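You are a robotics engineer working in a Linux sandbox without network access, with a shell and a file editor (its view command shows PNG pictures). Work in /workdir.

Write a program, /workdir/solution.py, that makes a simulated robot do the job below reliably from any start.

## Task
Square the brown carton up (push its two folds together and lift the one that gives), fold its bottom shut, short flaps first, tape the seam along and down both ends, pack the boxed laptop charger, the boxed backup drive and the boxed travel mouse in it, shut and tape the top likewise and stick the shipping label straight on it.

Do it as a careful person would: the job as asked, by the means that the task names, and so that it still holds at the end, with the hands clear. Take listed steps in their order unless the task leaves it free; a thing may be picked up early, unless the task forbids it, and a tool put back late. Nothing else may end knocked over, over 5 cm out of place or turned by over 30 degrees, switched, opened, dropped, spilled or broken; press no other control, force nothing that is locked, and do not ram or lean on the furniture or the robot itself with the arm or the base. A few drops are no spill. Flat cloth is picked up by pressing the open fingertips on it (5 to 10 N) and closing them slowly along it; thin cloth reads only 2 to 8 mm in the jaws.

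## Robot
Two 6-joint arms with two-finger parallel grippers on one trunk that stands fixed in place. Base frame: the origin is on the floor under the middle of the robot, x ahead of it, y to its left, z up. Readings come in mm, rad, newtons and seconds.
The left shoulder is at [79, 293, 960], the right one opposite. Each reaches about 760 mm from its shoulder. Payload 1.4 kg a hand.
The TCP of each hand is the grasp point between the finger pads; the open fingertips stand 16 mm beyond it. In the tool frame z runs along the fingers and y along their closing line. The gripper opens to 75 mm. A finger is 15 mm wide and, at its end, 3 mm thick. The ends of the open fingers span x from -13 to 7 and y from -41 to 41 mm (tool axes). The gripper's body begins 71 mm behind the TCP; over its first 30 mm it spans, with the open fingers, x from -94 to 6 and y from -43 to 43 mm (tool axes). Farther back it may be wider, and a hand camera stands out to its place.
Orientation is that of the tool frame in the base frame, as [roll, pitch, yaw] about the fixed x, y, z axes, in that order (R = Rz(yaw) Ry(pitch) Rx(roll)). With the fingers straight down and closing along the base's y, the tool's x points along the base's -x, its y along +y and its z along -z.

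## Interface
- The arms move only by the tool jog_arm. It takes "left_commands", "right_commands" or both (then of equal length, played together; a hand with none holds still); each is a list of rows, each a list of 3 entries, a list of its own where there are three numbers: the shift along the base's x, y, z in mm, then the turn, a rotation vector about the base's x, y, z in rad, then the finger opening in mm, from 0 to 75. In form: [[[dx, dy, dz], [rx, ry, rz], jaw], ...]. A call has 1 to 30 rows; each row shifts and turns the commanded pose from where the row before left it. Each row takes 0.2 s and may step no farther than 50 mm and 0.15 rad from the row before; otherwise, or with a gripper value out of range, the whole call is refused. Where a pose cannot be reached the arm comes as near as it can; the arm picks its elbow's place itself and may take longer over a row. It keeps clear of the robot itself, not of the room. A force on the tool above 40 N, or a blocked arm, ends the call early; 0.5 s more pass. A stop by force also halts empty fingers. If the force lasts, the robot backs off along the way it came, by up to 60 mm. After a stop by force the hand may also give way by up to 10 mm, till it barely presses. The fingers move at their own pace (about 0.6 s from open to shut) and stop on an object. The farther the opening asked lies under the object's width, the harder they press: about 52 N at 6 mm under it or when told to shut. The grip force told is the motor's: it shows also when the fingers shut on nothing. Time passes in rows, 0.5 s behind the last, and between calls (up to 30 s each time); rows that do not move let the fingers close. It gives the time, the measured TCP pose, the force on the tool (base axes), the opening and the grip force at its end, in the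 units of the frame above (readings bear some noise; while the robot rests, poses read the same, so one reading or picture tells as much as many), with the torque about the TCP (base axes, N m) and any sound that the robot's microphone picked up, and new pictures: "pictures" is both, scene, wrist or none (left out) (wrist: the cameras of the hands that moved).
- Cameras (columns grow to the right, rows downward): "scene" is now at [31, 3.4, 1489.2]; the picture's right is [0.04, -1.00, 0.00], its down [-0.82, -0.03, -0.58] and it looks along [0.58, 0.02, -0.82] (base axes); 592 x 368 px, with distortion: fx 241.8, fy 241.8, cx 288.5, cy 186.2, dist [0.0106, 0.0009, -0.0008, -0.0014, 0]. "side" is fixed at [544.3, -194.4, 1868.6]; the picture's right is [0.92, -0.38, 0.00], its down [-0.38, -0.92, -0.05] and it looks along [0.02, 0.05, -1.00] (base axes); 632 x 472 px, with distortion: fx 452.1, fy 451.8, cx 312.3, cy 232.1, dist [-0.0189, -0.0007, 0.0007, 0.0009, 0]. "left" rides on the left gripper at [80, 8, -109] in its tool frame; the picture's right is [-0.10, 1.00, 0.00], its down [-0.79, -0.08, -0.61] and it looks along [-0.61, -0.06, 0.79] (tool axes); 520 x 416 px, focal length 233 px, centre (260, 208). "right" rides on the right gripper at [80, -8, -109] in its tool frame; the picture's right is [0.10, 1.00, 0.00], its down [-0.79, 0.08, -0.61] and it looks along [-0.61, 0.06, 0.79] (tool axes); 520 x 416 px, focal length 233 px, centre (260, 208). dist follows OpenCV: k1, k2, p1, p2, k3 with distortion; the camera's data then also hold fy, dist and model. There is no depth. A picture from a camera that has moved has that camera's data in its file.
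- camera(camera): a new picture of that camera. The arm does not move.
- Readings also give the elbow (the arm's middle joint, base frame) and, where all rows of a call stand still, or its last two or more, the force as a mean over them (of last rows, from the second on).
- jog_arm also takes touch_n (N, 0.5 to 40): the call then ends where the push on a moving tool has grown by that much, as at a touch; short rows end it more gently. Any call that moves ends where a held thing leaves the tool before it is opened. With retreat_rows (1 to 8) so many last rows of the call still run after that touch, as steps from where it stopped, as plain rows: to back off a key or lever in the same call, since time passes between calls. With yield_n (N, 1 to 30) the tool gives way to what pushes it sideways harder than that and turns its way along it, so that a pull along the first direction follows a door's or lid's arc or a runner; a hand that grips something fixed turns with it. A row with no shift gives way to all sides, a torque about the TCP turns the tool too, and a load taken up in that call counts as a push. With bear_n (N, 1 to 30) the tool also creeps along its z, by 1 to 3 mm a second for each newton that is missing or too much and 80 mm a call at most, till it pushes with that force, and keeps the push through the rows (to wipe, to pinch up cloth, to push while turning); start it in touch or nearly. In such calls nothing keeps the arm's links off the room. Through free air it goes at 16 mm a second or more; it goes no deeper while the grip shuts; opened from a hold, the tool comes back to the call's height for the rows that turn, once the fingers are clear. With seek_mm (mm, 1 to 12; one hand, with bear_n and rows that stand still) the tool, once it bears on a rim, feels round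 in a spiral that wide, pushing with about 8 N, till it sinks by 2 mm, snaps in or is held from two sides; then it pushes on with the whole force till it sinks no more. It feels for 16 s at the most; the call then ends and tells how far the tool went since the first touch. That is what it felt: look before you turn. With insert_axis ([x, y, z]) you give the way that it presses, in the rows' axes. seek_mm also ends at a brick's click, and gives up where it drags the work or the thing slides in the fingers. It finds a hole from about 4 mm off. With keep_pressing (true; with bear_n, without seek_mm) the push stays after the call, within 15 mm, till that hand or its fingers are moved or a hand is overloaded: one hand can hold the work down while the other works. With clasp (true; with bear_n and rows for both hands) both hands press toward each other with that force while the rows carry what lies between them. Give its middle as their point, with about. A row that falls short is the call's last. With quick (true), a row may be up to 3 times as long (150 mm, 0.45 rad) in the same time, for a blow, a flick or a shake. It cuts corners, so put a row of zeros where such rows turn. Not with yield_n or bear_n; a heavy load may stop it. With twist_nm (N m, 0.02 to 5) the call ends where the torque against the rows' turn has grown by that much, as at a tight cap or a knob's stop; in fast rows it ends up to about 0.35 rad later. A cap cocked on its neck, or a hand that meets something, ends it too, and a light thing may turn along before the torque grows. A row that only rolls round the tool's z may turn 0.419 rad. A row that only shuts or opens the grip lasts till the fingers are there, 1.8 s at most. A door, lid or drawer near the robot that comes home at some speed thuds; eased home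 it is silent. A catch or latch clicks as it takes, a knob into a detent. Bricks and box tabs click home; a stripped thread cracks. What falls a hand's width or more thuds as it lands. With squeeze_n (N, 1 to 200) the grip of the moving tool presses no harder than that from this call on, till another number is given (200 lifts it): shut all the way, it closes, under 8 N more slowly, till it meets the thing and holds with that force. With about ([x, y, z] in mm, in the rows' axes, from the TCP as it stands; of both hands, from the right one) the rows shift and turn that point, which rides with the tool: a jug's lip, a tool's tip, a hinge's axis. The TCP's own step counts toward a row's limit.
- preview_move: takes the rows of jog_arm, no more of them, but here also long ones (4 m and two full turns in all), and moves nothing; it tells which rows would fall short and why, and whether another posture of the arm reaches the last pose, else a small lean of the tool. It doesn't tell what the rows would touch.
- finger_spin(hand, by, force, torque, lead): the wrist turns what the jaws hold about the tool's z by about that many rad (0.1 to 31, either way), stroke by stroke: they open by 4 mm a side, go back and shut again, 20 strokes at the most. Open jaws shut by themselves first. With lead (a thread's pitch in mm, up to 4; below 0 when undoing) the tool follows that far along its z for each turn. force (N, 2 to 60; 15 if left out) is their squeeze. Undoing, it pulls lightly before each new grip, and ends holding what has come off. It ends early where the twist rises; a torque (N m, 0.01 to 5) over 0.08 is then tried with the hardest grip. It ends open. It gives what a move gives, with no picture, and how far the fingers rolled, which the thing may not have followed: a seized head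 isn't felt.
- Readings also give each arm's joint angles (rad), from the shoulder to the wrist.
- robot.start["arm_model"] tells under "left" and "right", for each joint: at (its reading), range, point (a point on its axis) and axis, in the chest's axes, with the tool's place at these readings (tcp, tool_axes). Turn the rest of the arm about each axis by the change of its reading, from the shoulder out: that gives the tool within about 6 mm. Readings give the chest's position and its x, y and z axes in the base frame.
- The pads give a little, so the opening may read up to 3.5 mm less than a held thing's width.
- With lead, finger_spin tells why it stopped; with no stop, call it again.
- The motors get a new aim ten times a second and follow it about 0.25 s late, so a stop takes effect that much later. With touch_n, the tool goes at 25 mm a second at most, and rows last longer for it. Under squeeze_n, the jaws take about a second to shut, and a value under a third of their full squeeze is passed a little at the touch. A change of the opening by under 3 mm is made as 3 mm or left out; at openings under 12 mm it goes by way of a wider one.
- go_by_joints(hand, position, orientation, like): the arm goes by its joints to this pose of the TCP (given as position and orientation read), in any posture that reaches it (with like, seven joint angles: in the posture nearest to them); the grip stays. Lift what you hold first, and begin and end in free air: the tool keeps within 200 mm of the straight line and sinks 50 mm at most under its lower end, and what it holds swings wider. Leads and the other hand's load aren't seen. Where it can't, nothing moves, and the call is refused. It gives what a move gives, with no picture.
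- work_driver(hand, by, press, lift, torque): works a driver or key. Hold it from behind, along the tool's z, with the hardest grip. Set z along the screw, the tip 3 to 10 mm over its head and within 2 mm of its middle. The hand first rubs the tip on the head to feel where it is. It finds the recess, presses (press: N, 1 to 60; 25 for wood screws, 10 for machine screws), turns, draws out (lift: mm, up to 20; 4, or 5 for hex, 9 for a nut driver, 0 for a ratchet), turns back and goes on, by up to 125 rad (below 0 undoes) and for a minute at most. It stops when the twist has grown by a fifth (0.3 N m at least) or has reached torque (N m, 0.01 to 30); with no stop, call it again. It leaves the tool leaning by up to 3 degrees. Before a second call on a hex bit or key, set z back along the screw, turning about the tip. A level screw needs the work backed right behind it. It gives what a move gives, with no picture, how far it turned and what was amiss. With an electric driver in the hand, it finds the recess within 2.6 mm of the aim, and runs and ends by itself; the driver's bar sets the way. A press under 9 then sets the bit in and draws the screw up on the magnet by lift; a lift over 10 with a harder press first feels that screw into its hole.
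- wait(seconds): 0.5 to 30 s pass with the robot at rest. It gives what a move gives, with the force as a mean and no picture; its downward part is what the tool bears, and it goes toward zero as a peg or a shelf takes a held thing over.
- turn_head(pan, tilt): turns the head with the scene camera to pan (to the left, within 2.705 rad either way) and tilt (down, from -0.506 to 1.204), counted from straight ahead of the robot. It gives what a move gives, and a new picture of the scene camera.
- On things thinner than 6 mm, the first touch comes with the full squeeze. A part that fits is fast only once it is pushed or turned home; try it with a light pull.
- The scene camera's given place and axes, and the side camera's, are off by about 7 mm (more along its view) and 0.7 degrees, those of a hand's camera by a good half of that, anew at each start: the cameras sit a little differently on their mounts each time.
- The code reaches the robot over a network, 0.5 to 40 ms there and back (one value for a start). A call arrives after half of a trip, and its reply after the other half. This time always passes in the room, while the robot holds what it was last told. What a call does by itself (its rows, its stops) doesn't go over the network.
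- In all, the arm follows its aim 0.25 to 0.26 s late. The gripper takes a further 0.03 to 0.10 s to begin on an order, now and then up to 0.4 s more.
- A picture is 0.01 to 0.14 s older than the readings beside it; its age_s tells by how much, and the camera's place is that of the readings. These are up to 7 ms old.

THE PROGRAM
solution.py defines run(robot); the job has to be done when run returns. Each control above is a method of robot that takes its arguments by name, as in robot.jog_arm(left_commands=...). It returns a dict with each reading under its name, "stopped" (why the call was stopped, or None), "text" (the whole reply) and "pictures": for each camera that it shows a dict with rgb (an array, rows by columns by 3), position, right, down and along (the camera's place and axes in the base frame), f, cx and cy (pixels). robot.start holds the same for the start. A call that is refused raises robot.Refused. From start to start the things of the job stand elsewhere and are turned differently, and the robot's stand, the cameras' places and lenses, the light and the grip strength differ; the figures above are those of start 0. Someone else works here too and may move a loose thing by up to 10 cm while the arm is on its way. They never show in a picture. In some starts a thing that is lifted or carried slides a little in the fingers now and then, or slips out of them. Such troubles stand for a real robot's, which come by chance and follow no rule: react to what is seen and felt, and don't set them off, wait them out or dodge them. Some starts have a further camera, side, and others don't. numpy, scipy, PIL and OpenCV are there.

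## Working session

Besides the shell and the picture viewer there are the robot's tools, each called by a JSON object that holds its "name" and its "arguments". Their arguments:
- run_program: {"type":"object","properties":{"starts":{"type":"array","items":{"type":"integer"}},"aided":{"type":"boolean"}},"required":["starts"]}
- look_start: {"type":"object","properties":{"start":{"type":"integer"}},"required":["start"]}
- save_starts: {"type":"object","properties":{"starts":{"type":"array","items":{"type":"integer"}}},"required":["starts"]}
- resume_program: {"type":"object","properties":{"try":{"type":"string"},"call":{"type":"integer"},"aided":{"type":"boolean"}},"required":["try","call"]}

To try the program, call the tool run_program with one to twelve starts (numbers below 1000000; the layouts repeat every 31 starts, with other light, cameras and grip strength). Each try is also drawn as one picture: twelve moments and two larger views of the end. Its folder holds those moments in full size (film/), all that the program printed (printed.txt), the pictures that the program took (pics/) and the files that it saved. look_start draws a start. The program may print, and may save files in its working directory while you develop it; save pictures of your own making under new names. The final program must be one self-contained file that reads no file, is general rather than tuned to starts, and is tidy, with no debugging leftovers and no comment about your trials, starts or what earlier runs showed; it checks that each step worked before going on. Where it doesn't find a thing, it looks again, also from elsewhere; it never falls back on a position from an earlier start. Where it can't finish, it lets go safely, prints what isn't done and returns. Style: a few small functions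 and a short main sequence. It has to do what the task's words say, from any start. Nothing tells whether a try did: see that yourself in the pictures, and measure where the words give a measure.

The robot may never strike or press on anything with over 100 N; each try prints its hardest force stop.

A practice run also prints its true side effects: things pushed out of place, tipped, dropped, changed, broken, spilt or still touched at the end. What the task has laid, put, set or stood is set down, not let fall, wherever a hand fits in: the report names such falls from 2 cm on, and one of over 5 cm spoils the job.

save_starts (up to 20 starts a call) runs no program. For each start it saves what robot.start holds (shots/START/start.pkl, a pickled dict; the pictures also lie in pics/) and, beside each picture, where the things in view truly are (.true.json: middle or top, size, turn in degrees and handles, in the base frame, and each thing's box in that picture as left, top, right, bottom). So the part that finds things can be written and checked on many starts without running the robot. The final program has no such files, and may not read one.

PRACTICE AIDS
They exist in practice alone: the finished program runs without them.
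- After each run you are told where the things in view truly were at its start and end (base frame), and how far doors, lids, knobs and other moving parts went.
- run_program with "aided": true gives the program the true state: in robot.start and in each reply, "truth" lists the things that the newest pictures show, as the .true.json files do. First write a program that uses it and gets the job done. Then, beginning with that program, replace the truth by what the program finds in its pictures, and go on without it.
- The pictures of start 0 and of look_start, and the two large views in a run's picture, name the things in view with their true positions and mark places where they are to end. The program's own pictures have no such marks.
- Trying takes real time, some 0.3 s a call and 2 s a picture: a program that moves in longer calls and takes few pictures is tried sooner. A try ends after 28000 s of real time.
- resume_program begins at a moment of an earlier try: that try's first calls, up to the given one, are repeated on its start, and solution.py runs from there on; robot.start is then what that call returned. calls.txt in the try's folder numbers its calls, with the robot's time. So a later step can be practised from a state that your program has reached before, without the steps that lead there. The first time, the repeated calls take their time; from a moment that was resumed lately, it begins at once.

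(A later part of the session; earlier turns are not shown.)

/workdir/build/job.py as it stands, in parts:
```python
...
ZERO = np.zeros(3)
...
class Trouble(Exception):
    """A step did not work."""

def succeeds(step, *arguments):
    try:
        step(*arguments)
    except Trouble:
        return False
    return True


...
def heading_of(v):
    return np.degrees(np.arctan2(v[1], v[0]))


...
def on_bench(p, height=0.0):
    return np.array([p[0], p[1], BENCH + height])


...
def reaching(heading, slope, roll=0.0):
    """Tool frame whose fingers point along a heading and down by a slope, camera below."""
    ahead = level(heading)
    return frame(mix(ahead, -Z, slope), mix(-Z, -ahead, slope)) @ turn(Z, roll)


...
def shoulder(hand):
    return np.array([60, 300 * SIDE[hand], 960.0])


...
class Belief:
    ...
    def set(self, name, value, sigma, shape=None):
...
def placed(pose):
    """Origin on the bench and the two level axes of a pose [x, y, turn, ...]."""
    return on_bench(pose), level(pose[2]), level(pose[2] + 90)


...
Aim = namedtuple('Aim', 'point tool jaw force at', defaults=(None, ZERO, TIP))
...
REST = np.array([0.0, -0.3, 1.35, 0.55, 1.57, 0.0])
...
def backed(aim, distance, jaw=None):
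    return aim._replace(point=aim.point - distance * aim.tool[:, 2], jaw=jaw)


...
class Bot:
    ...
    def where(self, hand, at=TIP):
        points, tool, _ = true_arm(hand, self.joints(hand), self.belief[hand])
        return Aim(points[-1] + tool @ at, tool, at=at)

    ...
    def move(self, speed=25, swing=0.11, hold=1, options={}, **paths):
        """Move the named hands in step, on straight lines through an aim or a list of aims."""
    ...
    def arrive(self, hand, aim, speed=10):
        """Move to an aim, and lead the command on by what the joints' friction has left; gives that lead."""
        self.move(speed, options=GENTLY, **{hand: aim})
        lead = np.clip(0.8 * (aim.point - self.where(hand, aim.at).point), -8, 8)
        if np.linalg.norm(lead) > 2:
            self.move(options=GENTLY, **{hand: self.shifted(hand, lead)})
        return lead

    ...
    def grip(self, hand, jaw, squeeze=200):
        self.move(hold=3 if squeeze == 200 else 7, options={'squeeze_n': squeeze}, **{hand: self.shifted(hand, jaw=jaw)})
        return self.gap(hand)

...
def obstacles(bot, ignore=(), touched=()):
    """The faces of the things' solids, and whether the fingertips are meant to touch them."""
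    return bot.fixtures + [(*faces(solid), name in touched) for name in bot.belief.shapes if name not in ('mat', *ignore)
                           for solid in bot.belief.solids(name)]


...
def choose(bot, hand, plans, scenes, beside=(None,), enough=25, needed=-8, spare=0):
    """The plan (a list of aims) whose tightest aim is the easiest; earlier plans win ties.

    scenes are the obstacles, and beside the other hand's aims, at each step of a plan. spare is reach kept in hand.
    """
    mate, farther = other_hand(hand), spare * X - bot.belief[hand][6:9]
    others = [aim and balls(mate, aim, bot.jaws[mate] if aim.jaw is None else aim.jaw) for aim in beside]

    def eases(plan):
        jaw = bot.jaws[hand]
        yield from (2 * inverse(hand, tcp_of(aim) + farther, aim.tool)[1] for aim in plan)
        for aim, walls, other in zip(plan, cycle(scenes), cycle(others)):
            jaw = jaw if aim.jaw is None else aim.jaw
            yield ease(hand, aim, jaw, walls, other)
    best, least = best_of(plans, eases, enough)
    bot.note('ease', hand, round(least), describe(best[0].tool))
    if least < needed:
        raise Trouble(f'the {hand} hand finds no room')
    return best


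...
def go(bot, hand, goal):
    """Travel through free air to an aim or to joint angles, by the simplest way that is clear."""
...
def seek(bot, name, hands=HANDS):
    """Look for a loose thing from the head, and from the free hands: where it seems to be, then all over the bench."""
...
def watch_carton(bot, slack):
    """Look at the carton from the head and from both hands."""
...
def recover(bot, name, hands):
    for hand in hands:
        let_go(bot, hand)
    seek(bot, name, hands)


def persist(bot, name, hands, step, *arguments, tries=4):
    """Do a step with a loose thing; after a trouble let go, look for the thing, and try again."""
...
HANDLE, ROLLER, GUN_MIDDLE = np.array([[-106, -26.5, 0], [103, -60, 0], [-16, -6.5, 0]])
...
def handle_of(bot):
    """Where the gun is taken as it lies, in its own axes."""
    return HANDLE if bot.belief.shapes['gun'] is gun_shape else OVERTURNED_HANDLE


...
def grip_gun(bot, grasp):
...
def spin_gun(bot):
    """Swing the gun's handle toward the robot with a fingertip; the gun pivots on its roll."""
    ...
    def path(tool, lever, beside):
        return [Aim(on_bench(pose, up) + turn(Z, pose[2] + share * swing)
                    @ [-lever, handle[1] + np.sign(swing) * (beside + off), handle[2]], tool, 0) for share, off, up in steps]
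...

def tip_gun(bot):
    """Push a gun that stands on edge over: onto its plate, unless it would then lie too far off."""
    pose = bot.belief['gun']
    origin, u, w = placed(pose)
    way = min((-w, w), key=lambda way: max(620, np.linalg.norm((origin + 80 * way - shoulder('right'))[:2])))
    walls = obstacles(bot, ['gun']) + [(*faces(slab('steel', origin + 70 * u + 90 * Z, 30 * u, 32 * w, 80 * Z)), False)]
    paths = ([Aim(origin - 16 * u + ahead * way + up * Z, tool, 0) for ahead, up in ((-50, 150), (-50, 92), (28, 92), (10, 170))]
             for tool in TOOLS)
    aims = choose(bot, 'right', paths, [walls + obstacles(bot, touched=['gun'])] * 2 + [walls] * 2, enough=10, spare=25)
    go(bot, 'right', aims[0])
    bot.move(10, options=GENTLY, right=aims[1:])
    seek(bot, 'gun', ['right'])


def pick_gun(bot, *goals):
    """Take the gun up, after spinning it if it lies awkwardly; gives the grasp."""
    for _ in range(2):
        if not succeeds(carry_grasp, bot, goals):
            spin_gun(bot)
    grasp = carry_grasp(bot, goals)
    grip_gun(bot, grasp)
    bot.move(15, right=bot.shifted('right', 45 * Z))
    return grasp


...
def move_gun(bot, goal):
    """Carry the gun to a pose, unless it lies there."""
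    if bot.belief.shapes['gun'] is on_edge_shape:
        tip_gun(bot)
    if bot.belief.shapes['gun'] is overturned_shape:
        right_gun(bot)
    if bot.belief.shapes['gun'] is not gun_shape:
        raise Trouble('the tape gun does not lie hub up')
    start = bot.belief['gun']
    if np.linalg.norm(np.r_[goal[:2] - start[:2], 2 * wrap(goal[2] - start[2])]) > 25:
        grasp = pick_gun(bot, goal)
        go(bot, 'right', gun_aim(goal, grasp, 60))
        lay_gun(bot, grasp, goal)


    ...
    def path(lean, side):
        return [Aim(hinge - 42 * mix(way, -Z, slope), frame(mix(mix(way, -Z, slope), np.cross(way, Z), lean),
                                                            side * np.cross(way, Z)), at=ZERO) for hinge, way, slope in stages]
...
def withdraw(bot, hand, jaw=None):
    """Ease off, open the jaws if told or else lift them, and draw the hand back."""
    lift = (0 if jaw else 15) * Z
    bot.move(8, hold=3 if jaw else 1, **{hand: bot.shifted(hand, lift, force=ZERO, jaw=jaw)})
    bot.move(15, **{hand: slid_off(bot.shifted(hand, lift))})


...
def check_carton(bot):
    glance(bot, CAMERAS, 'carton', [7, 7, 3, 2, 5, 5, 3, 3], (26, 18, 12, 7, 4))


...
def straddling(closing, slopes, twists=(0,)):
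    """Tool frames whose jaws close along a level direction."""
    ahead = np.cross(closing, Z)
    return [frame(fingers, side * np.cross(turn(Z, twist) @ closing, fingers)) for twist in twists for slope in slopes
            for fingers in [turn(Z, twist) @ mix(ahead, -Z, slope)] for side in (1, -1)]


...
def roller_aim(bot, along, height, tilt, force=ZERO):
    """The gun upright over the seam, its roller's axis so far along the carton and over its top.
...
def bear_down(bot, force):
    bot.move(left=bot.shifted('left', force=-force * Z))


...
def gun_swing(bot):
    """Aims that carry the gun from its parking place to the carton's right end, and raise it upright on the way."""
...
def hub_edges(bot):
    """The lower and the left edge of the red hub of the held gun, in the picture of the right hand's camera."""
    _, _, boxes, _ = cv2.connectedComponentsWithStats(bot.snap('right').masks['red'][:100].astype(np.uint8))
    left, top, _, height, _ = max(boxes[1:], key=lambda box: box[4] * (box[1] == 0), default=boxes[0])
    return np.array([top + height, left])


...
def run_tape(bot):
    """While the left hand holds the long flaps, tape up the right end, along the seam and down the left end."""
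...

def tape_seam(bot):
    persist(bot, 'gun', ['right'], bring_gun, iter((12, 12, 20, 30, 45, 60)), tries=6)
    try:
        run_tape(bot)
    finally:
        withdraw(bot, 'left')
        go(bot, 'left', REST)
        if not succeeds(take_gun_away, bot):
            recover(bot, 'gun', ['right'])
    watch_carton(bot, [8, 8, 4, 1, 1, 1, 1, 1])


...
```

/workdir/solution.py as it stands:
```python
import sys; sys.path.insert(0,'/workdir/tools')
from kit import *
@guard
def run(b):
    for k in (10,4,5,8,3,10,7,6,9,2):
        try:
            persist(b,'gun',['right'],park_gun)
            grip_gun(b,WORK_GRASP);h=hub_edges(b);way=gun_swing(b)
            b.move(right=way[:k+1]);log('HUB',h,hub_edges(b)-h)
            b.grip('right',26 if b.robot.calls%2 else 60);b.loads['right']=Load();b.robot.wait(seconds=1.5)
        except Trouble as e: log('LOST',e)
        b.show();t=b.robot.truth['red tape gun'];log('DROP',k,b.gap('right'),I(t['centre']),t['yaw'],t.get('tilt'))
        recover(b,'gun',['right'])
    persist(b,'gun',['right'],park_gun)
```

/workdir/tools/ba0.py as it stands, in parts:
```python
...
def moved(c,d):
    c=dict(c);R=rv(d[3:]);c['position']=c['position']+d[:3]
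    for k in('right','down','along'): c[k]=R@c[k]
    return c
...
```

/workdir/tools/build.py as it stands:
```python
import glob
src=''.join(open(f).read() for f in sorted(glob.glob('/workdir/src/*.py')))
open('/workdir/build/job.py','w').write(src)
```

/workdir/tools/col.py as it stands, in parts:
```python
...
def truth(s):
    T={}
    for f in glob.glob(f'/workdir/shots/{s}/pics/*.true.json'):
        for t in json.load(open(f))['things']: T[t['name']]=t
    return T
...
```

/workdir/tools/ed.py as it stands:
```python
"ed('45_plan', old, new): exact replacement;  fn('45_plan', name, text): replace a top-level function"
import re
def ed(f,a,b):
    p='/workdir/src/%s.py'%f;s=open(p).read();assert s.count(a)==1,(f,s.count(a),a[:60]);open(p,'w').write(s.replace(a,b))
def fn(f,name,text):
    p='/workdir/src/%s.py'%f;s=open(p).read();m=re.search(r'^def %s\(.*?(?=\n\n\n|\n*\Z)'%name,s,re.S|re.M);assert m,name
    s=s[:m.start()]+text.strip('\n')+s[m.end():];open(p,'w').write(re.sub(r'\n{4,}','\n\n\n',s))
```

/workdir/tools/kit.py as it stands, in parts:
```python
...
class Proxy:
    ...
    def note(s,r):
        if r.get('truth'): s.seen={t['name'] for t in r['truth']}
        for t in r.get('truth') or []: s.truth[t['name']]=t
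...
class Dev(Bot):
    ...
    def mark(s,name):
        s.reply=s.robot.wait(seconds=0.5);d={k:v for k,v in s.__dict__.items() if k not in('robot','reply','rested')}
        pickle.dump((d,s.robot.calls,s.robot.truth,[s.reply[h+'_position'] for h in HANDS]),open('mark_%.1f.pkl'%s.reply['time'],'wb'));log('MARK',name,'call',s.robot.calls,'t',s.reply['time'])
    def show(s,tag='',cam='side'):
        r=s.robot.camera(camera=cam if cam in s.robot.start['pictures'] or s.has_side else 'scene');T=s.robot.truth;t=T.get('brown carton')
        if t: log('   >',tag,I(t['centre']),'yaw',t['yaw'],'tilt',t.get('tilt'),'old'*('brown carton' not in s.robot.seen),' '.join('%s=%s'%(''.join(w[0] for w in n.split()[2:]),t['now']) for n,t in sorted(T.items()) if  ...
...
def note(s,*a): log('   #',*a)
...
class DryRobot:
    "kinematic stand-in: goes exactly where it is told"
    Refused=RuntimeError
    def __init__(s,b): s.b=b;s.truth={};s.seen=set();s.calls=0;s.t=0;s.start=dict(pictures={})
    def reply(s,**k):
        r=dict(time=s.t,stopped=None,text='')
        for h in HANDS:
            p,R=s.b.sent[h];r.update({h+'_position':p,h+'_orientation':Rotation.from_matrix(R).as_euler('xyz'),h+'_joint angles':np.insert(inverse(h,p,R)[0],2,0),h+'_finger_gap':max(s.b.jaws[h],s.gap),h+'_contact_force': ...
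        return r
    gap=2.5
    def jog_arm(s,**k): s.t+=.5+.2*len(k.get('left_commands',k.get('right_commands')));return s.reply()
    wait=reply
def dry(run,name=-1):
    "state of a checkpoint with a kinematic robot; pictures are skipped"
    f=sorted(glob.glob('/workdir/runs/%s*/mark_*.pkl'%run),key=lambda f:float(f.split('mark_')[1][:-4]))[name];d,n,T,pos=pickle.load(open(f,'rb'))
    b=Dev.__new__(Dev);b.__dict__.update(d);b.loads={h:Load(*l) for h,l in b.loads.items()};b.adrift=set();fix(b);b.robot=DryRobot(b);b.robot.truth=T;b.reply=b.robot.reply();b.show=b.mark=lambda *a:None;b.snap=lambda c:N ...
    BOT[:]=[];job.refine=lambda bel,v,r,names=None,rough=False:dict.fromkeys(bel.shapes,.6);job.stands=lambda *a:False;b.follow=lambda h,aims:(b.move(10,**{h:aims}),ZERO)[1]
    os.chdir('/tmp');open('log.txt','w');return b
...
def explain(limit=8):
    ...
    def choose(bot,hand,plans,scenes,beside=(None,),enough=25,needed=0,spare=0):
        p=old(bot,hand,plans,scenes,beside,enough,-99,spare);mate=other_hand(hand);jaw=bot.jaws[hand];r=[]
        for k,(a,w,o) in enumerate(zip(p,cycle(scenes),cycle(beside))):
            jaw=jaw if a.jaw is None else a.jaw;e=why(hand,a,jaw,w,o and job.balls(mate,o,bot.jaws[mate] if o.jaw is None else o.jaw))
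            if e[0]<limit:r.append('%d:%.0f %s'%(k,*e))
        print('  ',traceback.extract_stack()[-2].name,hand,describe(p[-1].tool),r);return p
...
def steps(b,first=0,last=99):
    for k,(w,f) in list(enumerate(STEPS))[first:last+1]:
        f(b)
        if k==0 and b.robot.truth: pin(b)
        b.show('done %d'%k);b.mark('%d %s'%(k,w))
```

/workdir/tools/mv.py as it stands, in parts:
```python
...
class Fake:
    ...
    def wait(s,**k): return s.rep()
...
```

```bash
cd /workdir && python3 - <<'EOF'
import sys; sys.path.insert(0,'tools')
from ed import *
ed('60_gun','def tip_gun(bot):','''def far_off(point):
    return np.linalg.norm((on_bench(point) - shoulder('right'))[:2]) > 615


def drag_gun(bot):
    """Pull the gun nearer: by the boss on its hub or, if it stands on edge, by the ends of its roller."""
    pose = bot.belief['gun']
    origin, u, w = placed(pose)
    if bot.belief.shapes['gun'] is on_edge_shape:
        holds = [Aim(origin + 75 * u - 2 * w + 147 * Z, tool, at=ZERO) for tool in straddling(w, (140, 130, 150, 120, 160, 110))]
    else:
        holds = [Aim(origin + 55 * Z, reaching(heading_of(origin - shoulder('right')) + off, slope), at=np.array([7, 0, 9]))
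                 for slope in (45, 38, 32, 26) for off in (0, -20, 20)]
    pull = np.clip(on_bench([530, -530]) - origin, -190, 190)
    paths = ([backed(hold, 55, 75), hold, *(hold._replace(point=hold.point + shift) for shift in (pull / 2, pull, pull + 60 * Z))]
             for hold in holds)
    aims = choose(bot, 'right', paths, [obstacles(bot, ['gun'])], [bot.where('left')], enough=8, spare=10)
    go(bot, 'right', aims[0])
    bot.arrive('right', aims[1])
    if bot.grip('right', 0, 25) < 15:
        raise Trouble('the tape gun is not in the hand')
    bot.move(12, right=aims[2:4])
    bot.grip('right', 75)
    bot.move(15, right=aims[4])
    seek(bot, 'gun', ['right'])


def tip_gun(bot):''')
ed('60_gun','''    way = min((-w, w), key=lambda way: max(620, np.linalg.norm((origin + 80 * way - shoulder('right'))[:2])))
''','''    way = w if far_off(origin - 80 * w) and not far_off(origin + 80 * w) else -w
''')
ed('60_gun','''    """Take the gun up, after spinning it if it lies awkwardly; gives the grasp."""
    for _ in range(2):
        if not succeeds(carry_grasp, bot, goals):
            spin_gun(bot)
''','''    """Take the gun up, after dragging or spinning it if it lies awkwardly; gives the grasp."""
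    for _ in range(4):
        if succeeds(carry_grasp, bot, goals):
            break
        (drag_gun if far_off(bot.belief['gun']) and handle_of(bot) is HANDLE else spin_gun)(bot)
''')
ed('60_gun','''    if bot.belief.shapes['gun'] is on_edge_shape:
        tip_gun(bot)
''','''    if bot.belief.shapes['gun'] is on_edge_shape and far_off(bot.belief['gun']):
        drag_gun(bot)
    if bot.belief.shapes['gun'] is on_edge_shape:
        tip_gun(bot)
''')
fn('66_tape','tape_seam','''def tape_once(bot):
    """Fetch the gun and tape the seam; tells whether the gun has stayed in the hand throughout."""
    persist(bot, 'gun', ['right'], bring_gun, iter((12, 12, 20, 30, 45, 60)), tries=6)
    try:
        run_tape(bot)
        return True
    except Trouble:
        if bot.loads['right'].weight:
            raise
    bot.note('RETRY taping')
    bear_down(bot, 12)
    recover(bot, 'gun', ['right'])
    check_carton(bot)
    return False


def tape_seam(bot):
    try:
        if not any(tape_once(bot) for _ in range(3)):
            raise Trouble('the tape gun keeps slipping out')
    finally:
        withdraw(bot, 'left')
        go(bot, 'left', REST)
        if bot.loads['right'].weight and not succeeds(take_gun_away, bot):
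            recover(bot, 'gun', ['right'])
    watch_carton(bot, [8, 8, 4, 1, 1, 1, 1, 1])
''')
EOF
python3 tools/build.py; cat > /tmp/p3.py <<'EOF'
import sys; sys.path.insert(0,'/workdir/tools')
from kit import *
explain(10)
job.seek=lambda *a:None
for sh,p in ((on_edge_shape,(724,-451,126)),(on_edge_shape,(740,-500,140)),(on_edge_shape,(680,-560,100)),(gun_shape,(761,-503,146)),(gun_shape,(679,-552,99)),(gun_shape,(710,-480,108)),(gun_shape,(790,-450,120))):
    b=dry('148_start63',4);b.robot.gap=28;b.belief.set('gun',p,[1,1,1],sh);print(p)
    try: drag_gun(b)
    except Trouble as e: print(e)
EOF
python3 /tmp/p3.py
```

```text
(724, -451, 126)
   drag_gun right (-54, 40, 0) ['1:-0 room[ -1  71  24  50 128  41]', '2:-0 [  86    0 -124]~w-6']
(740, -500, 140)
   drag_gun right (-40, 40, 0) []
(680, -560, 100)
   drag_gun right (-80, 20, 0) ['0:-20 room[  0  73  24  59 158  64]', '1:-15 room[ -5  76  24  46 155  53]', '3:1 [  86    0 -124]~w-6', '4:1 [  86    0 -124]~w-6']Traceback (most recent call last):
  File "/tmp/p3.py", line 7, in <module>
    try: drag_gun(b)
         ~~~~~~~~^^^
  File "/workdir/build/job.py", line 1275, in drag_gun
    go(bot, 'right', aims[0])
    ~~^^^^^^^^^^^^^^^^^^^^^^^
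  File "/workdir/build/job.py", line 951, in go
    bot.anchor(hand)
    ~~~~~~~~~~^^^^^^
  File "/workdir/build/job.py", line 661, in anchor
    self.reply = self.robot.go_by_joints(
                 ^^^^^^^^^^^^^^^^^^^^^^^
AttributeError: 'DryRobot' object has no attribute 'go_by_joints'
```

```bash
cd /workdir && python3 - <<'EOF'
import sys; sys.path.insert(0,'tools')
from ed import *
ed('10_base','def succeeds(step','''class NoRoom(Trouble):
    """No way was found to make a move, and nothing has moved."""


def succeeds(step''')
ed('45_plan',"raise Trouble(f'the {hand} hand finds no room')","raise NoRoom(f'the {hand} hand finds no room')")
ed('60_gun','''        holds = [Aim(origin + 75 * u - 2 * w + 147 * Z, tool, at=ZERO) for tool in straddling(w, (140, 130, 150, 120, 160, 110))]
''','''        tools = straddling(w, (140, 130, 150, 120, 160, 110), (0, 20, -20))
        holds = [Aim(origin + 75 * u - 2 * w + 147 * Z, tool, at=5 * Z) for tool in tools]
''')
ed('60_gun','''    pull = np.clip(on_bench([530, -530]) - origin, -190, 190)
''','''    pulls = [np.clip(on_bench(place) - origin, -190, 190) for place in ((530, -530), (560, -590))]
''')
ed('60_gun','''             for hold in holds)
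''','''             for pull in pulls for hold in holds)
''')
ed('60_gun','''far_off(bot.belief['gun']):
        drag_gun(bot)
''','''far_off(bot.belief['gun']):
        with suppress(NoRoom):
            drag_gun(bot)
''')
EOF
python3 tools/build.py; sed -i 's/    wait=reply/    wait=reply\n    def go_by_joints(s,**k): return s.reply()/' tools/kit.py; cat >> /tmp/p3.py <<'EOF'
for p in ((680,-560,100),(640,-600,90),(660,-500,110),(600,-420,120),(555,-470,75),(456,-649,102)):
    b=dry('148_start63',4);b.robot.gap=28;b.belief.set('gun',p,[1,1,1],on_edge_shape);print(p,far_off(p))
    try: tip_gun(b)
    except Trouble as e: print(e)
EOF
python3 /tmp/p3.py
```

```text
(724, -451, 126)
   drag_gun right (-34, 40, 0) []
(740, -500, 140)
   drag_gun right (-40, 40, 0) []
(680, -560, 100)
   drag_gun right (-60, 30, 0) []
(761, -503, 146)
   drag_gun right (-16, 26, 0) ['1:8 room[-16  81  34   1  90   0]']
(679, -552, 99)
   drag_gun right (-22, 38, 0) []
(710, -480, 108)
   drag_gun right (-15, 38, 0) []
(790, -450, 120)
   drag_gun right (-12, 26, 0) ['1:-7 room[-12  86  24   6  90   0]']
(680, -560, 100) True
   tip_gun right (-20, 30, 30) ['0:8 room[-24  70  34  16  86  28]', '1:-18 [ -4  33 -93]~w-17']
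(640, -600, 90) True
   tip_gun right (-20, 40, 90) ['0:10 room[-32  68  36  26  81  82]', '1:-7 [-16  -9 -12]~w-2t']
(660, -500, 110) True
   tip_gun right (0, 40, 90) ['1:-7 [-16  -9 -12]~w-2t']
(600, -420, 120) False
   tip_gun right (20, 50, 60) []
(555, -470, 75) False
   tip_gun right (-40, 60, 90) []
(456, -649, 102) False
   tip_gun right (0, 60, 120) []
```

```bash
cd /workdir && tools/sol <<'EOF'
for k,j in ((10,26),(11,60),(10,60),(4,60),(5,60),(8,60),(12,60),(3,60),(7,60),(11,26)):
    persist(b,'gun',['right'],park_gun,tries=3)
    try:
        grip_gun(b,WORK_GRASP);h=hub_edges(b);way=gun_swing(b)+[roller_aim(b,-END_WALL-20,TAPE_DOWN,18),roller_aim(b,-END_WALL-10,15,18)]
        b.move(right=way[:k+1]);log('HUB',h,hub_edges(b)-h)
        b.grip('right',j);b.loads['right']=Load();b.robot.wait(seconds=1.5)
    except Trouble as e: log('LOST',e)
    b.show();t=b.robot.truth['red tape gun'];log('DROP',k,b.gap('right'),I(t['centre']),t['yaw'],t.get('tilt'))
    recover(b,'gun',['right']);b.mark('dropped')
persist(b,'gun',['right'],park_gun)
EOF
```

```text
(no output)
```

{"name": "resume_program", "arguments": {"try": "148_start63", "call": 302, "aided": true}}

```text
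start 63: the program ran to its end; ended at 905 s after 179 calls; force stops 0; side effects: carton back bottom is still touched; carton front bottom is still touched; picture: runs/152_start63/film.png
truly, at the start (base frame, mm): brown carton middle [450.0, -115.0, 742.0], turned -90.0 degrees; boxed laptop charger middle [350.0, 186.0, 757.0], turned 62.0 degrees; brown carton inside top [410.0, -115.0, 818.0], turned -90.0 degrees; boxed backup drive middle [489.0, 132.0, 752.0], turned -122.0 degrees; boxed travel mouse middle [402.0, 323.0, 758.0], turned 32.0 degrees; shipping label middle [614.0, 120.0, 815.0], turned -90.0 degrees; brown carton left bottom flap middle [370.0, -85.0, 748.0], turned to 0.0 degrees (shut 90.0, open 0.0); brown carton front bottom flap middle [366.0, -115.0, 742.0], turned to 0.0 degrees (shut 90.0, open 0.0); brown carton back bottom flap middle [366.0, -265.0, 751.0], turned to 0.0 degrees (shut 90.0, open 0.0); brown carton left wall middle [450.0, -85.0, 748.0], turned to 2.0 degrees (shut 90.0, open 0.0); brown carton back wall middle [450.0, -265.0, 751.0], turned to 178.0 degrees (shut 90.0, open 0.0); brown carton left top flap middle [530.0, -85.0, 748.0], turned to 0.0 degrees (shut 90.0, open 0.0); label feeder middle [640.0, 120.0, 777.0], turned -90.0 degrees; brown carton front top flap middle [534.0, -115.0, 742.0], turned to 0.0 degrees (shut 90.0, open 0.0); brown carton back top flap middle [534.0, -265.0, 751.0], turned to 0.0 degrees (shut 90.0, open 0.0)
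truly, at the end (base frame, mm): brown carton middle [397.0, -223.0, 861.0], turned -48.0 degrees; boxed laptop charger middle [350.0, 186.0, 757.0], turned 62.0 degrees; boxed backup drive middle [489.0, 132.0, 752.0], turned -122.0 degrees; boxed travel mouse middle [402.0, 323.0, 758.0], turned 32.0 degrees; shipping label middle [614.0, 120.0, 815.0], turned -90.0 degrees; brown carton left bottom flap middle [409.0, -120.0, 904.0], turned to 89.4 degrees (shut 90.0, open 0.0); brown carton front bottom flap middle [426.0, -197.0, 910.0], turned to 85.2 degrees (shut 90.0, open 0.0); brown carton back bottom flap middle [484.0, -146.0, 910.0], turned to 85.3 degrees (shut 90.0, open 0.0); brown carton left wall middle [384.0, -92.0, 861.0], turned to 89.8 degrees (shut 90.0, open 0.0); brown carton back wall middle [513.0, -121.0, 861.0], turned to 90.2 degrees (shut 90.0, open 0.0); brown carton right bottom flap middle [501.0, -223.0, 904.0], turned to 89.4 degrees (shut 90.0, open 0.0); brown carton left top flap middle [384.0, -92.0, 782.0], turned to 0.2 degrees (shut 90.0, open 0.0); brown carton front top flap middle [398.0, -222.0, 778.0], turned to 0.7 degrees (shut 90.0, open 0.0); brown carton right wall middle [526.0, -252.0, 861.0], turned to 89.8 degrees (shut 90.0, open 0.0); brown carton back top flap middle [512.0, -121.0, 778.0], turned to 0.3 degrees (shut 90.0, open 0.0); label feeder middle [640.0, 120.0, 777.0], turned -90.0 degrees
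truly, parts that move: brown carton left bottom flap turns from 90 (shut) to 0 (open) degrees: 0 at the start, 0 to 92.2 on the way, 89.4 at the end; brown carton front bottom flap turns from 90 (shut) to 0 (open) degrees: 0 at the start, -7.6 to 90.3 on the way, 85.2 at the end; brown carton back bottom flap turns from 90 (shut) to 0 (open) degrees: 0 at the start, -23.7 to 90.3 on the way, 85.3 at the end; brown carton left wall turns from 90 (shut) to 0 (open) degrees: 2 at the start, 2 to 135 on the way, 89.8 at the end; brown carton back wall turns from 90 (shut) to 0 (open) degrees: 178 at the start, 45 to 178 on the way, 90.2 at the end; brown carton left top flap turns from 90 (shut) to 0 (open) degrees: 0 at the start, 0 to 0.4 on the way, 0.2 at the end; brown carton front top flap turns from 90 (shut) to 0 (open) degrees: 0 at the start, -2.2 to 5.4 on the way, 0.7 at the end; brown carton back top flap turns from 90 (shut) to 0 (open) degrees: 0 at the start, -0.2 to 4.3 on the way, 0.3 at the end
```

```bash
cd /workdir; grep -E "DROP|HUB|LOST|RETRY|TROUBLE|# pin|FAILED|drag_gun|MARK" runs/152_start63/log.txt | cut -c1-130 | head -70
```

```text
  TROUBLE stopped in row 7 (right hand): the held thing left the tool; the commanded pose is now the measured  [] [array([ 393, -6
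LOST stopped in row 7 (right hand): the held thing left the tool; the commanded pose is now the measured one
DROP 10 0.0 [ 398 -634  769] 34.0 0
   # pin gun 0.72 0.58 [ 432.  -605.8   34.8] 0
MARK dropped call 324 t 550.3
HUB [ 58 142] [-2  5]
DROP 11 59.7 [ 614 -346  984] 115.0 95
   # pin gun 0.58 0.33 [ 583.9 -565.8  171.7] 1
MARK dropped call 349 t 598.7
   # pin gun 0.62 0.43 [ 591.  -539.  -106.7] 1
   # pin gun 0.61 0.55 [ 600.1 -528.1  -36.9] 1
   # pin gun 0.74 0.57 [ 453.9 -592.3   32.5] 0
HUB [ 60 141] [1 0]
DROP 10 60.0 [ 587 -317  878] 122.0 92
   # pin gun 0.5 0.11 [ 721.1 -446.2  138.7] 2
MARK dropped call 439 t 807.5
drag_gun:1282 818 r [ 670 -397  892] e [ 0 -2  6] [0 0 0] F [-1  0  1] g54 
drag_gun:1284 823 r [ 481 -480  889] e [ 4 -1  2] [ 0 -1  0] F [2 0 0] g54 
drag_gun:1285 824 r [ 479 -480  888] e [ 3 -1  1] [ 0 -1  0] F [1 0 0] g75 
drag_gun:1286 826 r [ 477 -481  945] e [ 1 -2 -2] [ 0 -1  0] F [ 0  0 -2] g75 
   # pin gun 0.63 0.21 [ 557.2 -527.9  145. ] 2
   # pin gun 0.87 0.52 [ 655.2 -414.7  118.6] 0
   # RETRY gun the right hand finds no room
   # pin gun 0.86 0.52 [ 655.2 -414.7  118.6] 0
   # RETRY gun the right hand finds no room
   # pin gun 0.88 0.52 [ 655.3 -414.9  118.6] 0
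FAILED NoRoom('the right hand finds no room') [('persist', 1186), ('park_gun', 1352), ('move_gun', 1345), ('pick_gun', 1309), ('sp
```

```bash
cd /workdir && python3 - <<'EOF'
import sys; sys.path.insert(0,'tools')
from ed import *
ed('60_gun','''        (drag_gun if far_off(bot.belief['gun']) and handle_of(bot) is HANDLE else spin_gun)(bot)
''','''        try:
            spin_gun(bot)
        except NoRoom:
            drag_gun(bot)
''')
ed('60_gun',"far_off(origin - 80 * w) and not far_off(origin + 80 * w)","far_off(origin - 40 * w) and not far_off(origin + 80 * w)")
EOF
tools/sol <<'EOF'
for k,j in ((4,60),(12,60),(8,60),(11,26),(5,60),(3,60),(7,60)):
    persist(b,'gun',['right'],park_gun,tries=2)
    try:
        grip_gun(b,WORK_GRASP);h=hub_edges(b);way=gun_swing(b)+[roller_aim(b,-END_WALL-20,TAPE_DOWN,18),roller_aim(b,-END_WALL-10,15,18)]
        b.move(right=way[:k+1]);log('HUB',h,hub_edges(b)-h)
        b.grip('right',j);b.loads['right']=Load();b.robot.wait(seconds=1.5)
    except Trouble as e: log('LOST',e)
    b.show();t=b.robot.truth['red tape gun'];log('DROP',k,b.gap('right'),I(t['centre']),t['yaw'],t.get('tilt'))
    recover(b,'gun',['right']);b.mark('dropped')
persist(b,'gun',['right'],park_gun)
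EOF
```

```text
(no output)
```

{"name": "resume_program", "arguments": {"try": "152_start63", "call": 439, "aided": true}}

```text
start 63: the program crashed; ended at 809 s after 0 calls; force stops 0; side effects: ct gun on the floor; carton back bottom is still touched; carton front bottom is still touched; picture: runs/153_start63/film.png
truly, at the start (base frame, mm): brown carton middle [450.0, -115.0, 742.0], turned -90.0 degrees; boxed laptop charger middle [350.0, 186.0, 757.0], turned 62.0 degrees; brown carton inside top [410.0, -115.0, 818.0], turned -90.0 degrees; boxed backup drive middle [489.0, 132.0, 752.0], turned -122.0 degrees; boxed travel mouse middle [402.0, 323.0, 758.0], turned 32.0 degrees; shipping label middle [614.0, 120.0, 815.0], turned -90.0 degrees; brown carton left bottom flap middle [370.0, -85.0, 748.0], turned to 0.0 degrees (shut 90.0, open 0.0); brown carton front bottom flap middle [366.0, -115.0, 742.0], turned to 0.0 degrees (shut 90.0, open 0.0); brown carton back bottom flap middle [366.0, -265.0, 751.0], turned to 0.0 degrees (shut 90.0, open 0.0); brown carton left wall middle [450.0, -85.0, 748.0], turned to 2.0 degrees (shut 90.0, open 0.0); brown carton back wall middle [450.0, -265.0, 751.0], turned to 178.0 degrees (shut 90.0, open 0.0); brown carton left top flap middle [530.0, -85.0, 748.0], turned to 0.0 degrees (shut 90.0, open 0.0); label feeder middle [640.0, 120.0, 777.0], turned -90.0 degrees; brown carton front top flap middle [534.0, -115.0, 742.0], turned to 0.0 degrees (shut 90.0, open 0.0); brown carton back top flap middle [534.0, -265.0, 751.0], turned to 0.0 degrees (shut 90.0, open 0.0)
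truly, at the end (base frame, mm): brown carton middle [400.0, -223.0, 861.0], turned -48.0 degrees; boxed laptop charger middle [350.0, 186.0, 757.0], turned 62.0 degrees; brown carton inside top [457.0, -172.0, 901.0], turned -48.0 degrees; boxed backup drive middle [489.0, 132.0, 752.0], turned -122.0 degrees; boxed travel mouse middle [402.0, 323.0, 758.0], turned 32.0 degrees; shipping label middle [614.0, 120.0, 815.0], turned -90.0 degrees; brown carton left bottom flap middle [411.0, -121.0, 903.0], turned to 90.0 degrees (shut 90.0, open 0.0); brown carton left wall middle [386.0, -93.0, 861.0], turned to 89.6 degrees (shut 90.0, open 0.0); brown carton front bottom flap middle [428.0, -198.0, 907.0], turned to 90.3 degrees (shut 90.0, open 0.0); brown carton back bottom flap middle [486.0, -147.0, 907.0], turned to 90.3 degrees (shut 90.0, open 0.0); brown carton back wall middle [515.0, -121.0, 861.0], turned to 90.4 degrees (shut 90.0, open 0.0); brown carton right bottom flap middle [503.0, -223.0, 903.0], turned to 90.0 degrees (shut 90.0, open 0.0); brown carton left top flap middle [386.0, -93.0, 782.0], turned to 0.2 degrees (shut 90.0, open 0.0); brown carton front top flap middle [400.0, -224.0, 778.0], turned to -0.3 degrees (shut 90.0, open 0.0); brown carton right wall middle [529.0, -252.0, 861.0], turned to 89.6 degrees (shut 90.0, open 0.0); label feeder middle [640.0, 120.0, 777.0], turned -90.0 degrees
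truly, parts that move: brown carton left bottom flap turns from 90 (shut) to 0 (open) degrees: 0 at the start, 0 to 90 on the way, 90 at the end; brown carton front bottom flap turns from 90 (shut) to 0 (open) degrees: 0 at the start, 0 to 90.3 on the way, 90.3 at the end; brown carton back bottom flap turns from 90 (shut) to 0 (open) degrees: 0 at the start, 0 to 90.3 on the way, 90.3 at the end; brown carton left wall turns from 90 (shut) to 0 (open) degrees: 2 at the start, 2 to 89.9 on the way, 89.6 at the end; brown carton back wall turns from 90 (shut) to 0 (open) degrees: 178 at the start, 90.1 to 178 on the way, 90.4 at the end; brown carton left top flap turns from 90 (shut) to 0 (open) degrees: 0 at the start, 0 to 0.2 on the way, 0.2 at the end; brown carton front top flap turns from 90 (shut) to 0 (open) degrees: 0 at the start, -1.7 to 0.8 on the way, -0.3 at the end; brown carton back top flap turns from 90 (shut) to 0 (open) degrees: 0 at the start, 0 to 0 on the way, 0 at the end
NO STATE 809.4 [421.0, -113.2, 912.5] [425.6, -298.7, 1327.0]
```

```bash
cd /workdir; grep -E "DROP|HUB|LOST|RETRY|TROUBLE|# pin|FAILED|drag_gun|MARK" runs/153_start63/log.txt | cut -c1-130 | head -70
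```

```text
grep: runs/153_start63/log.txt: No such file or directory
```

```bash
cd /workdir && sed -i 's/for k,j in ((4,60),(12,60),(8,60),(11,26),(5,60),(3,60),(7,60)):/for k,j in ((4,60),(10,60),(8,60),(5,60),(12,60),(11,26),(3,60),(7,60)):/; s/;b.mark(.dropped.)//' solution.py && grep -c mark solution.py
```

```text
0
```

{"name": "resume_program", "arguments": {"try": "148_start63", "call": 302, "aided": true}}

```text
start 63: the program ran to its end; ended at 2138 s after 676 calls; force stops 0; side effects: carton back bottom is still touched; carton front bottom is still touched; picture: runs/154_start63/film.png
truly, at the start (base frame, mm): brown carton middle [450.0, -115.0, 742.0], turned -90.0 degrees; boxed laptop charger middle [350.0, 186.0, 757.0], turned 62.0 degrees; brown carton inside top [410.0, -115.0, 818.0], turned -90.0 degrees; boxed backup drive middle [489.0, 132.0, 752.0], turned -122.0 degrees; boxed travel mouse middle [402.0, 323.0, 758.0], turned 32.0 degrees; shipping label middle [614.0, 120.0, 815.0], turned -90.0 degrees; brown carton left bottom flap middle [370.0, -85.0, 748.0], turned to 0.0 degrees (shut 90.0, open 0.0); brown carton front bottom flap middle [366.0, -115.0, 742.0], turned to 0.0 degrees (shut 90.0, open 0.0); brown carton back bottom flap middle [366.0, -265.0, 751.0], turned to 0.0 degrees (shut 90.0, open 0.0); brown carton left wall middle [450.0, -85.0, 748.0], turned to 2.0 degrees (shut 90.0, open 0.0); brown carton back wall middle [450.0, -265.0, 751.0], turned to 178.0 degrees (shut 90.0, open 0.0); brown carton left top flap middle [530.0, -85.0, 748.0], turned to 0.0 degrees (shut 90.0, open 0.0); label feeder middle [640.0, 120.0, 777.0], turned -90.0 degrees; brown carton front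 top flap middle [534.0, -115.0, 742.0], turned to 0.0 degrees (shut 90.0, open 0.0); brown carton back top flap middle [534.0, -265.0, 751.0], turned to 0.0 degrees (shut 90.0, open 0.0)
truly, at the end (base frame, mm): brown carton middle [402.0, -227.0, 861.0], turned -48.0 degrees; boxed laptop charger middle [350.0, 186.0, 757.0], turned 62.0 degrees; brown carton inside top [460.0, -176.0, 901.0], turned -48.0 degrees; boxed backup drive middle [489.0, 132.0, 752.0], turned -122.0 degrees; boxed travel mouse middle [402.0, 323.0, 758.0], turned 32.0 degrees; shipping label middle [614.0, 120.0, 815.0], turned -90.0 degrees; brown carton left bottom flap middle [414.0, -125.0, 904.0], turned to 89.5 degrees (shut 90.0, open 0.0); brown carton front bottom flap middle [431.0, -202.0, 910.0], turned to 86.4 degrees (shut 90.0, open 0.0); brown carton back bottom flap middle [489.0, -151.0, 909.0], turned to 86.6 degrees (shut 90.0, open 0.0); brown carton left wall middle [389.0, -96.0, 861.0], turned to 89.7 degrees (shut 90.0, open 0.0); brown carton back wall middle [517.0, -125.0, 861.0], turned to 90.3 degrees (shut 90.0, open 0.0); red tape gun middle [390.0, -630.0, 769.0], turned 32.0 degrees; brown carton right bottom flap middle [506.0, -227.0, 904.0], turned to 89.5 degrees (shut 90.0, open 0.0); brown carton left top flap middle [389.0, -97.0, 782.0], turned to 0.1 degrees (shut 90.0, open 0.0); brown carton front top flap middle [402.0, -227.0, 778.0], turned to 0.3 degrees (shut 90.0, open 0.0); brown carton right wall middle [531.0, -256.0, 861.0], turned to 89.7 degrees (shut 90.0, open 0.0)
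truly, parts that move: brown carton left bottom flap turns from 90 (shut) to 0 (open) degrees: 0 at the start, 0 to 90 on the way, 89.5 at the end; brown carton front bottom flap turns from 90 (shut) to 0 (open) degrees: 0 at the start, 0 to 90.3 on the way, 86.4 at the end; brown carton back bottom flap turns from 90 (shut) to 0 (open) degrees: 0 at the start, 0 to 90.3 on the way, 86.6 at the end; brown carton left wall turns from 90 (shut) to 0 (open) degrees: 2 at the start, 2 to 89.9 on the way, 89.7 at the end; brown carton back wall turns from 90 (shut) to 0 (open) degrees: 178 at the start, 90.1 to 178 on the way, 90.3 at the end; brown carton left top flap turns from 90 (shut) to 0 (open) degrees: 0 at the start, 0 to 0.2 on the way, 0.1 at the end; brown carton front top flap turns from 90 (shut) to 0 (open) degrees: 0 at the start, 0 to 0.8 on the way, 0.3 at the end; brown carton back top flap turns from 90 (shut) to 0 (open) degrees: 0 at the start, 0 to 0.4 on the way, 0.4 at the end
```

```bash
cd /workdir; grep -E "DROP|LOST|RETRY|TROUBLE|# pin|FAILED|drag_gun|MARK" runs/154_start63/log.txt | cut -c1-130 | head -70
```

```text
DROP 4 59.7 [ 485 -558  767] 138.0 176
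   # pin gun 0.65 0.4 [ 467.1 -529.1  137.2] 1
   # pin gun 0.69 0.51 [ 465.3 -549.1   46.7] 1
   # pin gun 0.74 0.59 [ 455.6 -591.3   30.9] 0
DROP 10 60.0 [ 590 -316  877] 123.0 92
   # pin gun 0.65 0.14 [ 736.5 -439.1  127.8] 2
drag_gun:1282 738 r [ 693 -380  887] e [-2 -1  2] [0 0 0] F [-2  0  1] g57 
drag_gun:1284 742 r [ 508 -466  890] e [6 3 3] [ 0 -2  0] F [2 0 2] g57 
drag_gun:1285 744 r [ 505 -467  888] e [3 2 1] [ 0 -1  0] F [1 0 0] g75 
drag_gun:1286 745 r [ 505 -470  945] e [ 3 -1 -2] [0 0 0] F [-1  0 -1] g75 
   # pin gun 0.61 0.2 [ 575.8 -521.9  128.9] 2
   # pin gun 0.86 0.53 [ 671.2 -444.1  110. ] 0
drag_gun:1282 807 r [ 672 -444  795] e [2 1 2] [0 0 0] F [-1  0  2] g27 
drag_gun:1284 811 r [ 535 -529  798] e [5 1 3] [ 0 -1  0] F [ 3 -1  1] g27 
drag_gun:1285 813 r [ 533 -531  798] e [ 3 -1  3] [ 0 -1  0] F [1 0 1] g75 
drag_gun:1286 814 r [ 533 -530  855] e [3 0 0] [ 0 -1  0] F [-1  0  0] g75 
   # pin gun 0.87 0.52 [ 536.2 -526.4  111. ] 0
   # pin gun 0.85 0.57 [ 507.3 -538.7   66.4] 0
   # pin gun 0.76 0.55 [ 488.4 -533.4    8.6] 0
DROP 8 59.7 [ 525 -500  789] 64.0 90
   # pin gun 0.76 0.29 [ 551.2 -466.9   64.3] 2
   # pin gun 0.7 0.29 [ 596.5 -493.3   49.9] 2
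   # RETRY gun the tape gun does not lie hub up
   # pin gun 0.67 0.29 [ 596.6 -493.2   49.8] 2
   # pin gun 0.74 0.58 [ 694.9 -584.7   29.9] 0
   # pin gun 0.81 0.54 [ 681.3 -578.7  -15.4] 0
DROP 5 59.7 [ 543 -491  789] 124.0 90
   # pin gun 0.64 0.19 [ 533.8 -461.7  125.4] 2
   # pin gun 0.85 0.52 [ 650.1 -400.1  107.4] 0
   # pin gun 0.85 0.59 [ 602.5 -420.3   55.8] 0
   # pin gun 0.73 0.54 [ 582.8 -399.     1.7] 0
DROP 12 59.7 [ 607 -338 1042] 111.0 96
   # pin gun 0.58 0.14 [ 728.2 -491.6  125.6] 2
drag_gun:1282 1346 r [ 688 -429  887] e [0 0 2] [0 0 0] F [-4  0  0] g56 
drag_gun:1284 1350 r [ 499 -467  889] e [2 1 2] [ 0 -1  0] F [2 0 2] g56 
drag_gun:1285 1352 r [ 498 -467  888] e [2 1 1] [ 0 -1  0] F [1 0 0] g75 
drag_gun:1286 1353 r [ 499 -468  946] e [ 3  0 -1] [ 0 -1  0] F [ 0  1 -1] g75 
   # pin gun 0.62 0.16 [ 547.9 -528.2  125.8] 2
   # pin gun 0.86 0.54 [ 653.3 -463.1  106.4] 0
drag_gun:1282 1416 r [ 655 -464  795] e [ 3 -2  3] [ 0 -1  0] F [-1  0  1] g27 
drag_gun:1284 1419 r [ 536 -529  797] e [6 1 2] [ 0 -1  0] F [2 0 1] g26 
drag_gun:1285 1421 r [ 536 -530  797] e [6 0 2] [ 0 -1  0] F [1 0 1] g75 
drag_gun:1286 1422 r [ 531 -529  851] e [ 1  1 -4] [0 0 0] F [ 0  0 -1] g75 
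   # pin gun 0.84 0.53 [ 535.7 -526.7  108.7] 0
   # pin gun 0.84 0.58 [ 499.6 -546.1   58.7] 0
   # pin gun 0.79 0.57 [ 482.3 -533.4   -2.7] 0
DROP 11 25.8 [ 732 -446  789] 149.0 90
   # pin gun 0.59 0.12 [ 711.5 -428.7  149.8] 2
drag_gun:1282 1592 r [ 647 -389  887] e [-3 -1  2] [ 0  0 -1] F [-2  0  1] g56 
drag_gun:1284 1596 r [ 471 -489  888] e [5 2 1] [ 0 -1  0] F [2 0 0] g56 
drag_gun:1285 1597 r [ 469 -491  887] e [3 0 0] [ 0 -1  0] F [1 0 0] g75 
drag_gun:1286 1599 r [ 469 -490  945] e [ 2  0 -2] [ 0 -1  0] F [-1  0  0] g75 
   # pin gun 0.63 0.2 [ 538.1 -527.3  150.5] 2
   # pin gun 0.71 0.17 [ 568.5 -483.8  136.1] 2
   # RETRY gun the tape gun does not lie hub up
   # pin gun 0.7 0.17 [ 568.8 -484.3  136.1] 2
   # pin gun 0.85 0.51 [ 657.4 -402.3  121.2] 0
drag_gun:1282 1711 r [ 659 -402  797] e [ 1 -2  4] [0 0 0] F [-1  0  1] g27 
drag_gun:1284 1715 r [ 536 -528  798] e [6 2 3] [ 0 -2  0] F [1 1 0] g27 
drag_gun:1285 1717 r [ 535 -530  798] e [5 0 3] [ 0 -1  0] F [0 0 1] g75 
drag_gun:1286 1718 r [ 529 -530  852] e [-1  0 -3] [0 0 0] F [ 1 -1 -1] g75 
   # pin gun 0.84 0.52 [ 537.  -525.3  121.1] 0
   # pin gun 0.86 0.57 [ 511.7 -544.8   76.5] 0
   # pin gun 0.78 0.58 [ 480.3 -535.5   30.3] 0
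DROP 3 59.7 [ 557 -608  789] 139.0 90
   # pin gun 0.58 0.15 [ 538.6 -587.1  139.4] 2
   # pin gun 0.82 0.51 [ 623.9 -499.3  123.5] 0
drag_gun:1282 1921 r [ 627 -500  796] e [ 2 -2  3] [0 0 0] F [-2  0  2] g27 
drag_gun:1284 1924 r [ 535 -531  797] e [ 5 -1  2] [ 0 -1  0] F [3 0 1] g27 
drag_gun:1285 1926 r [ 534 -532  798] e [ 4 -2  3] [ 0 -1  0] F [1 0 1] g75 
```

```bash
cd /workdir && python3 - <<'EOF'
import sys; sys.path.insert(0,'tools')
from ed import *
ed('60_gun',"origin - 16 * u + ahead * way + up * Z, tool, 0) for ahead, up in ((-50, 150), (-50, 92), (28, 92), (10, 170))","origin - 8 * u + ahead * way + up * Z, tool, 0) for ahead, up in ((-50, 150), (-50, 98), (35, 98), (10, 170))")
EOF
tools/sol <<'EOF'
steps(b)
EOF
cp -r src backup/src_w22b
```

```text
(no output)
```

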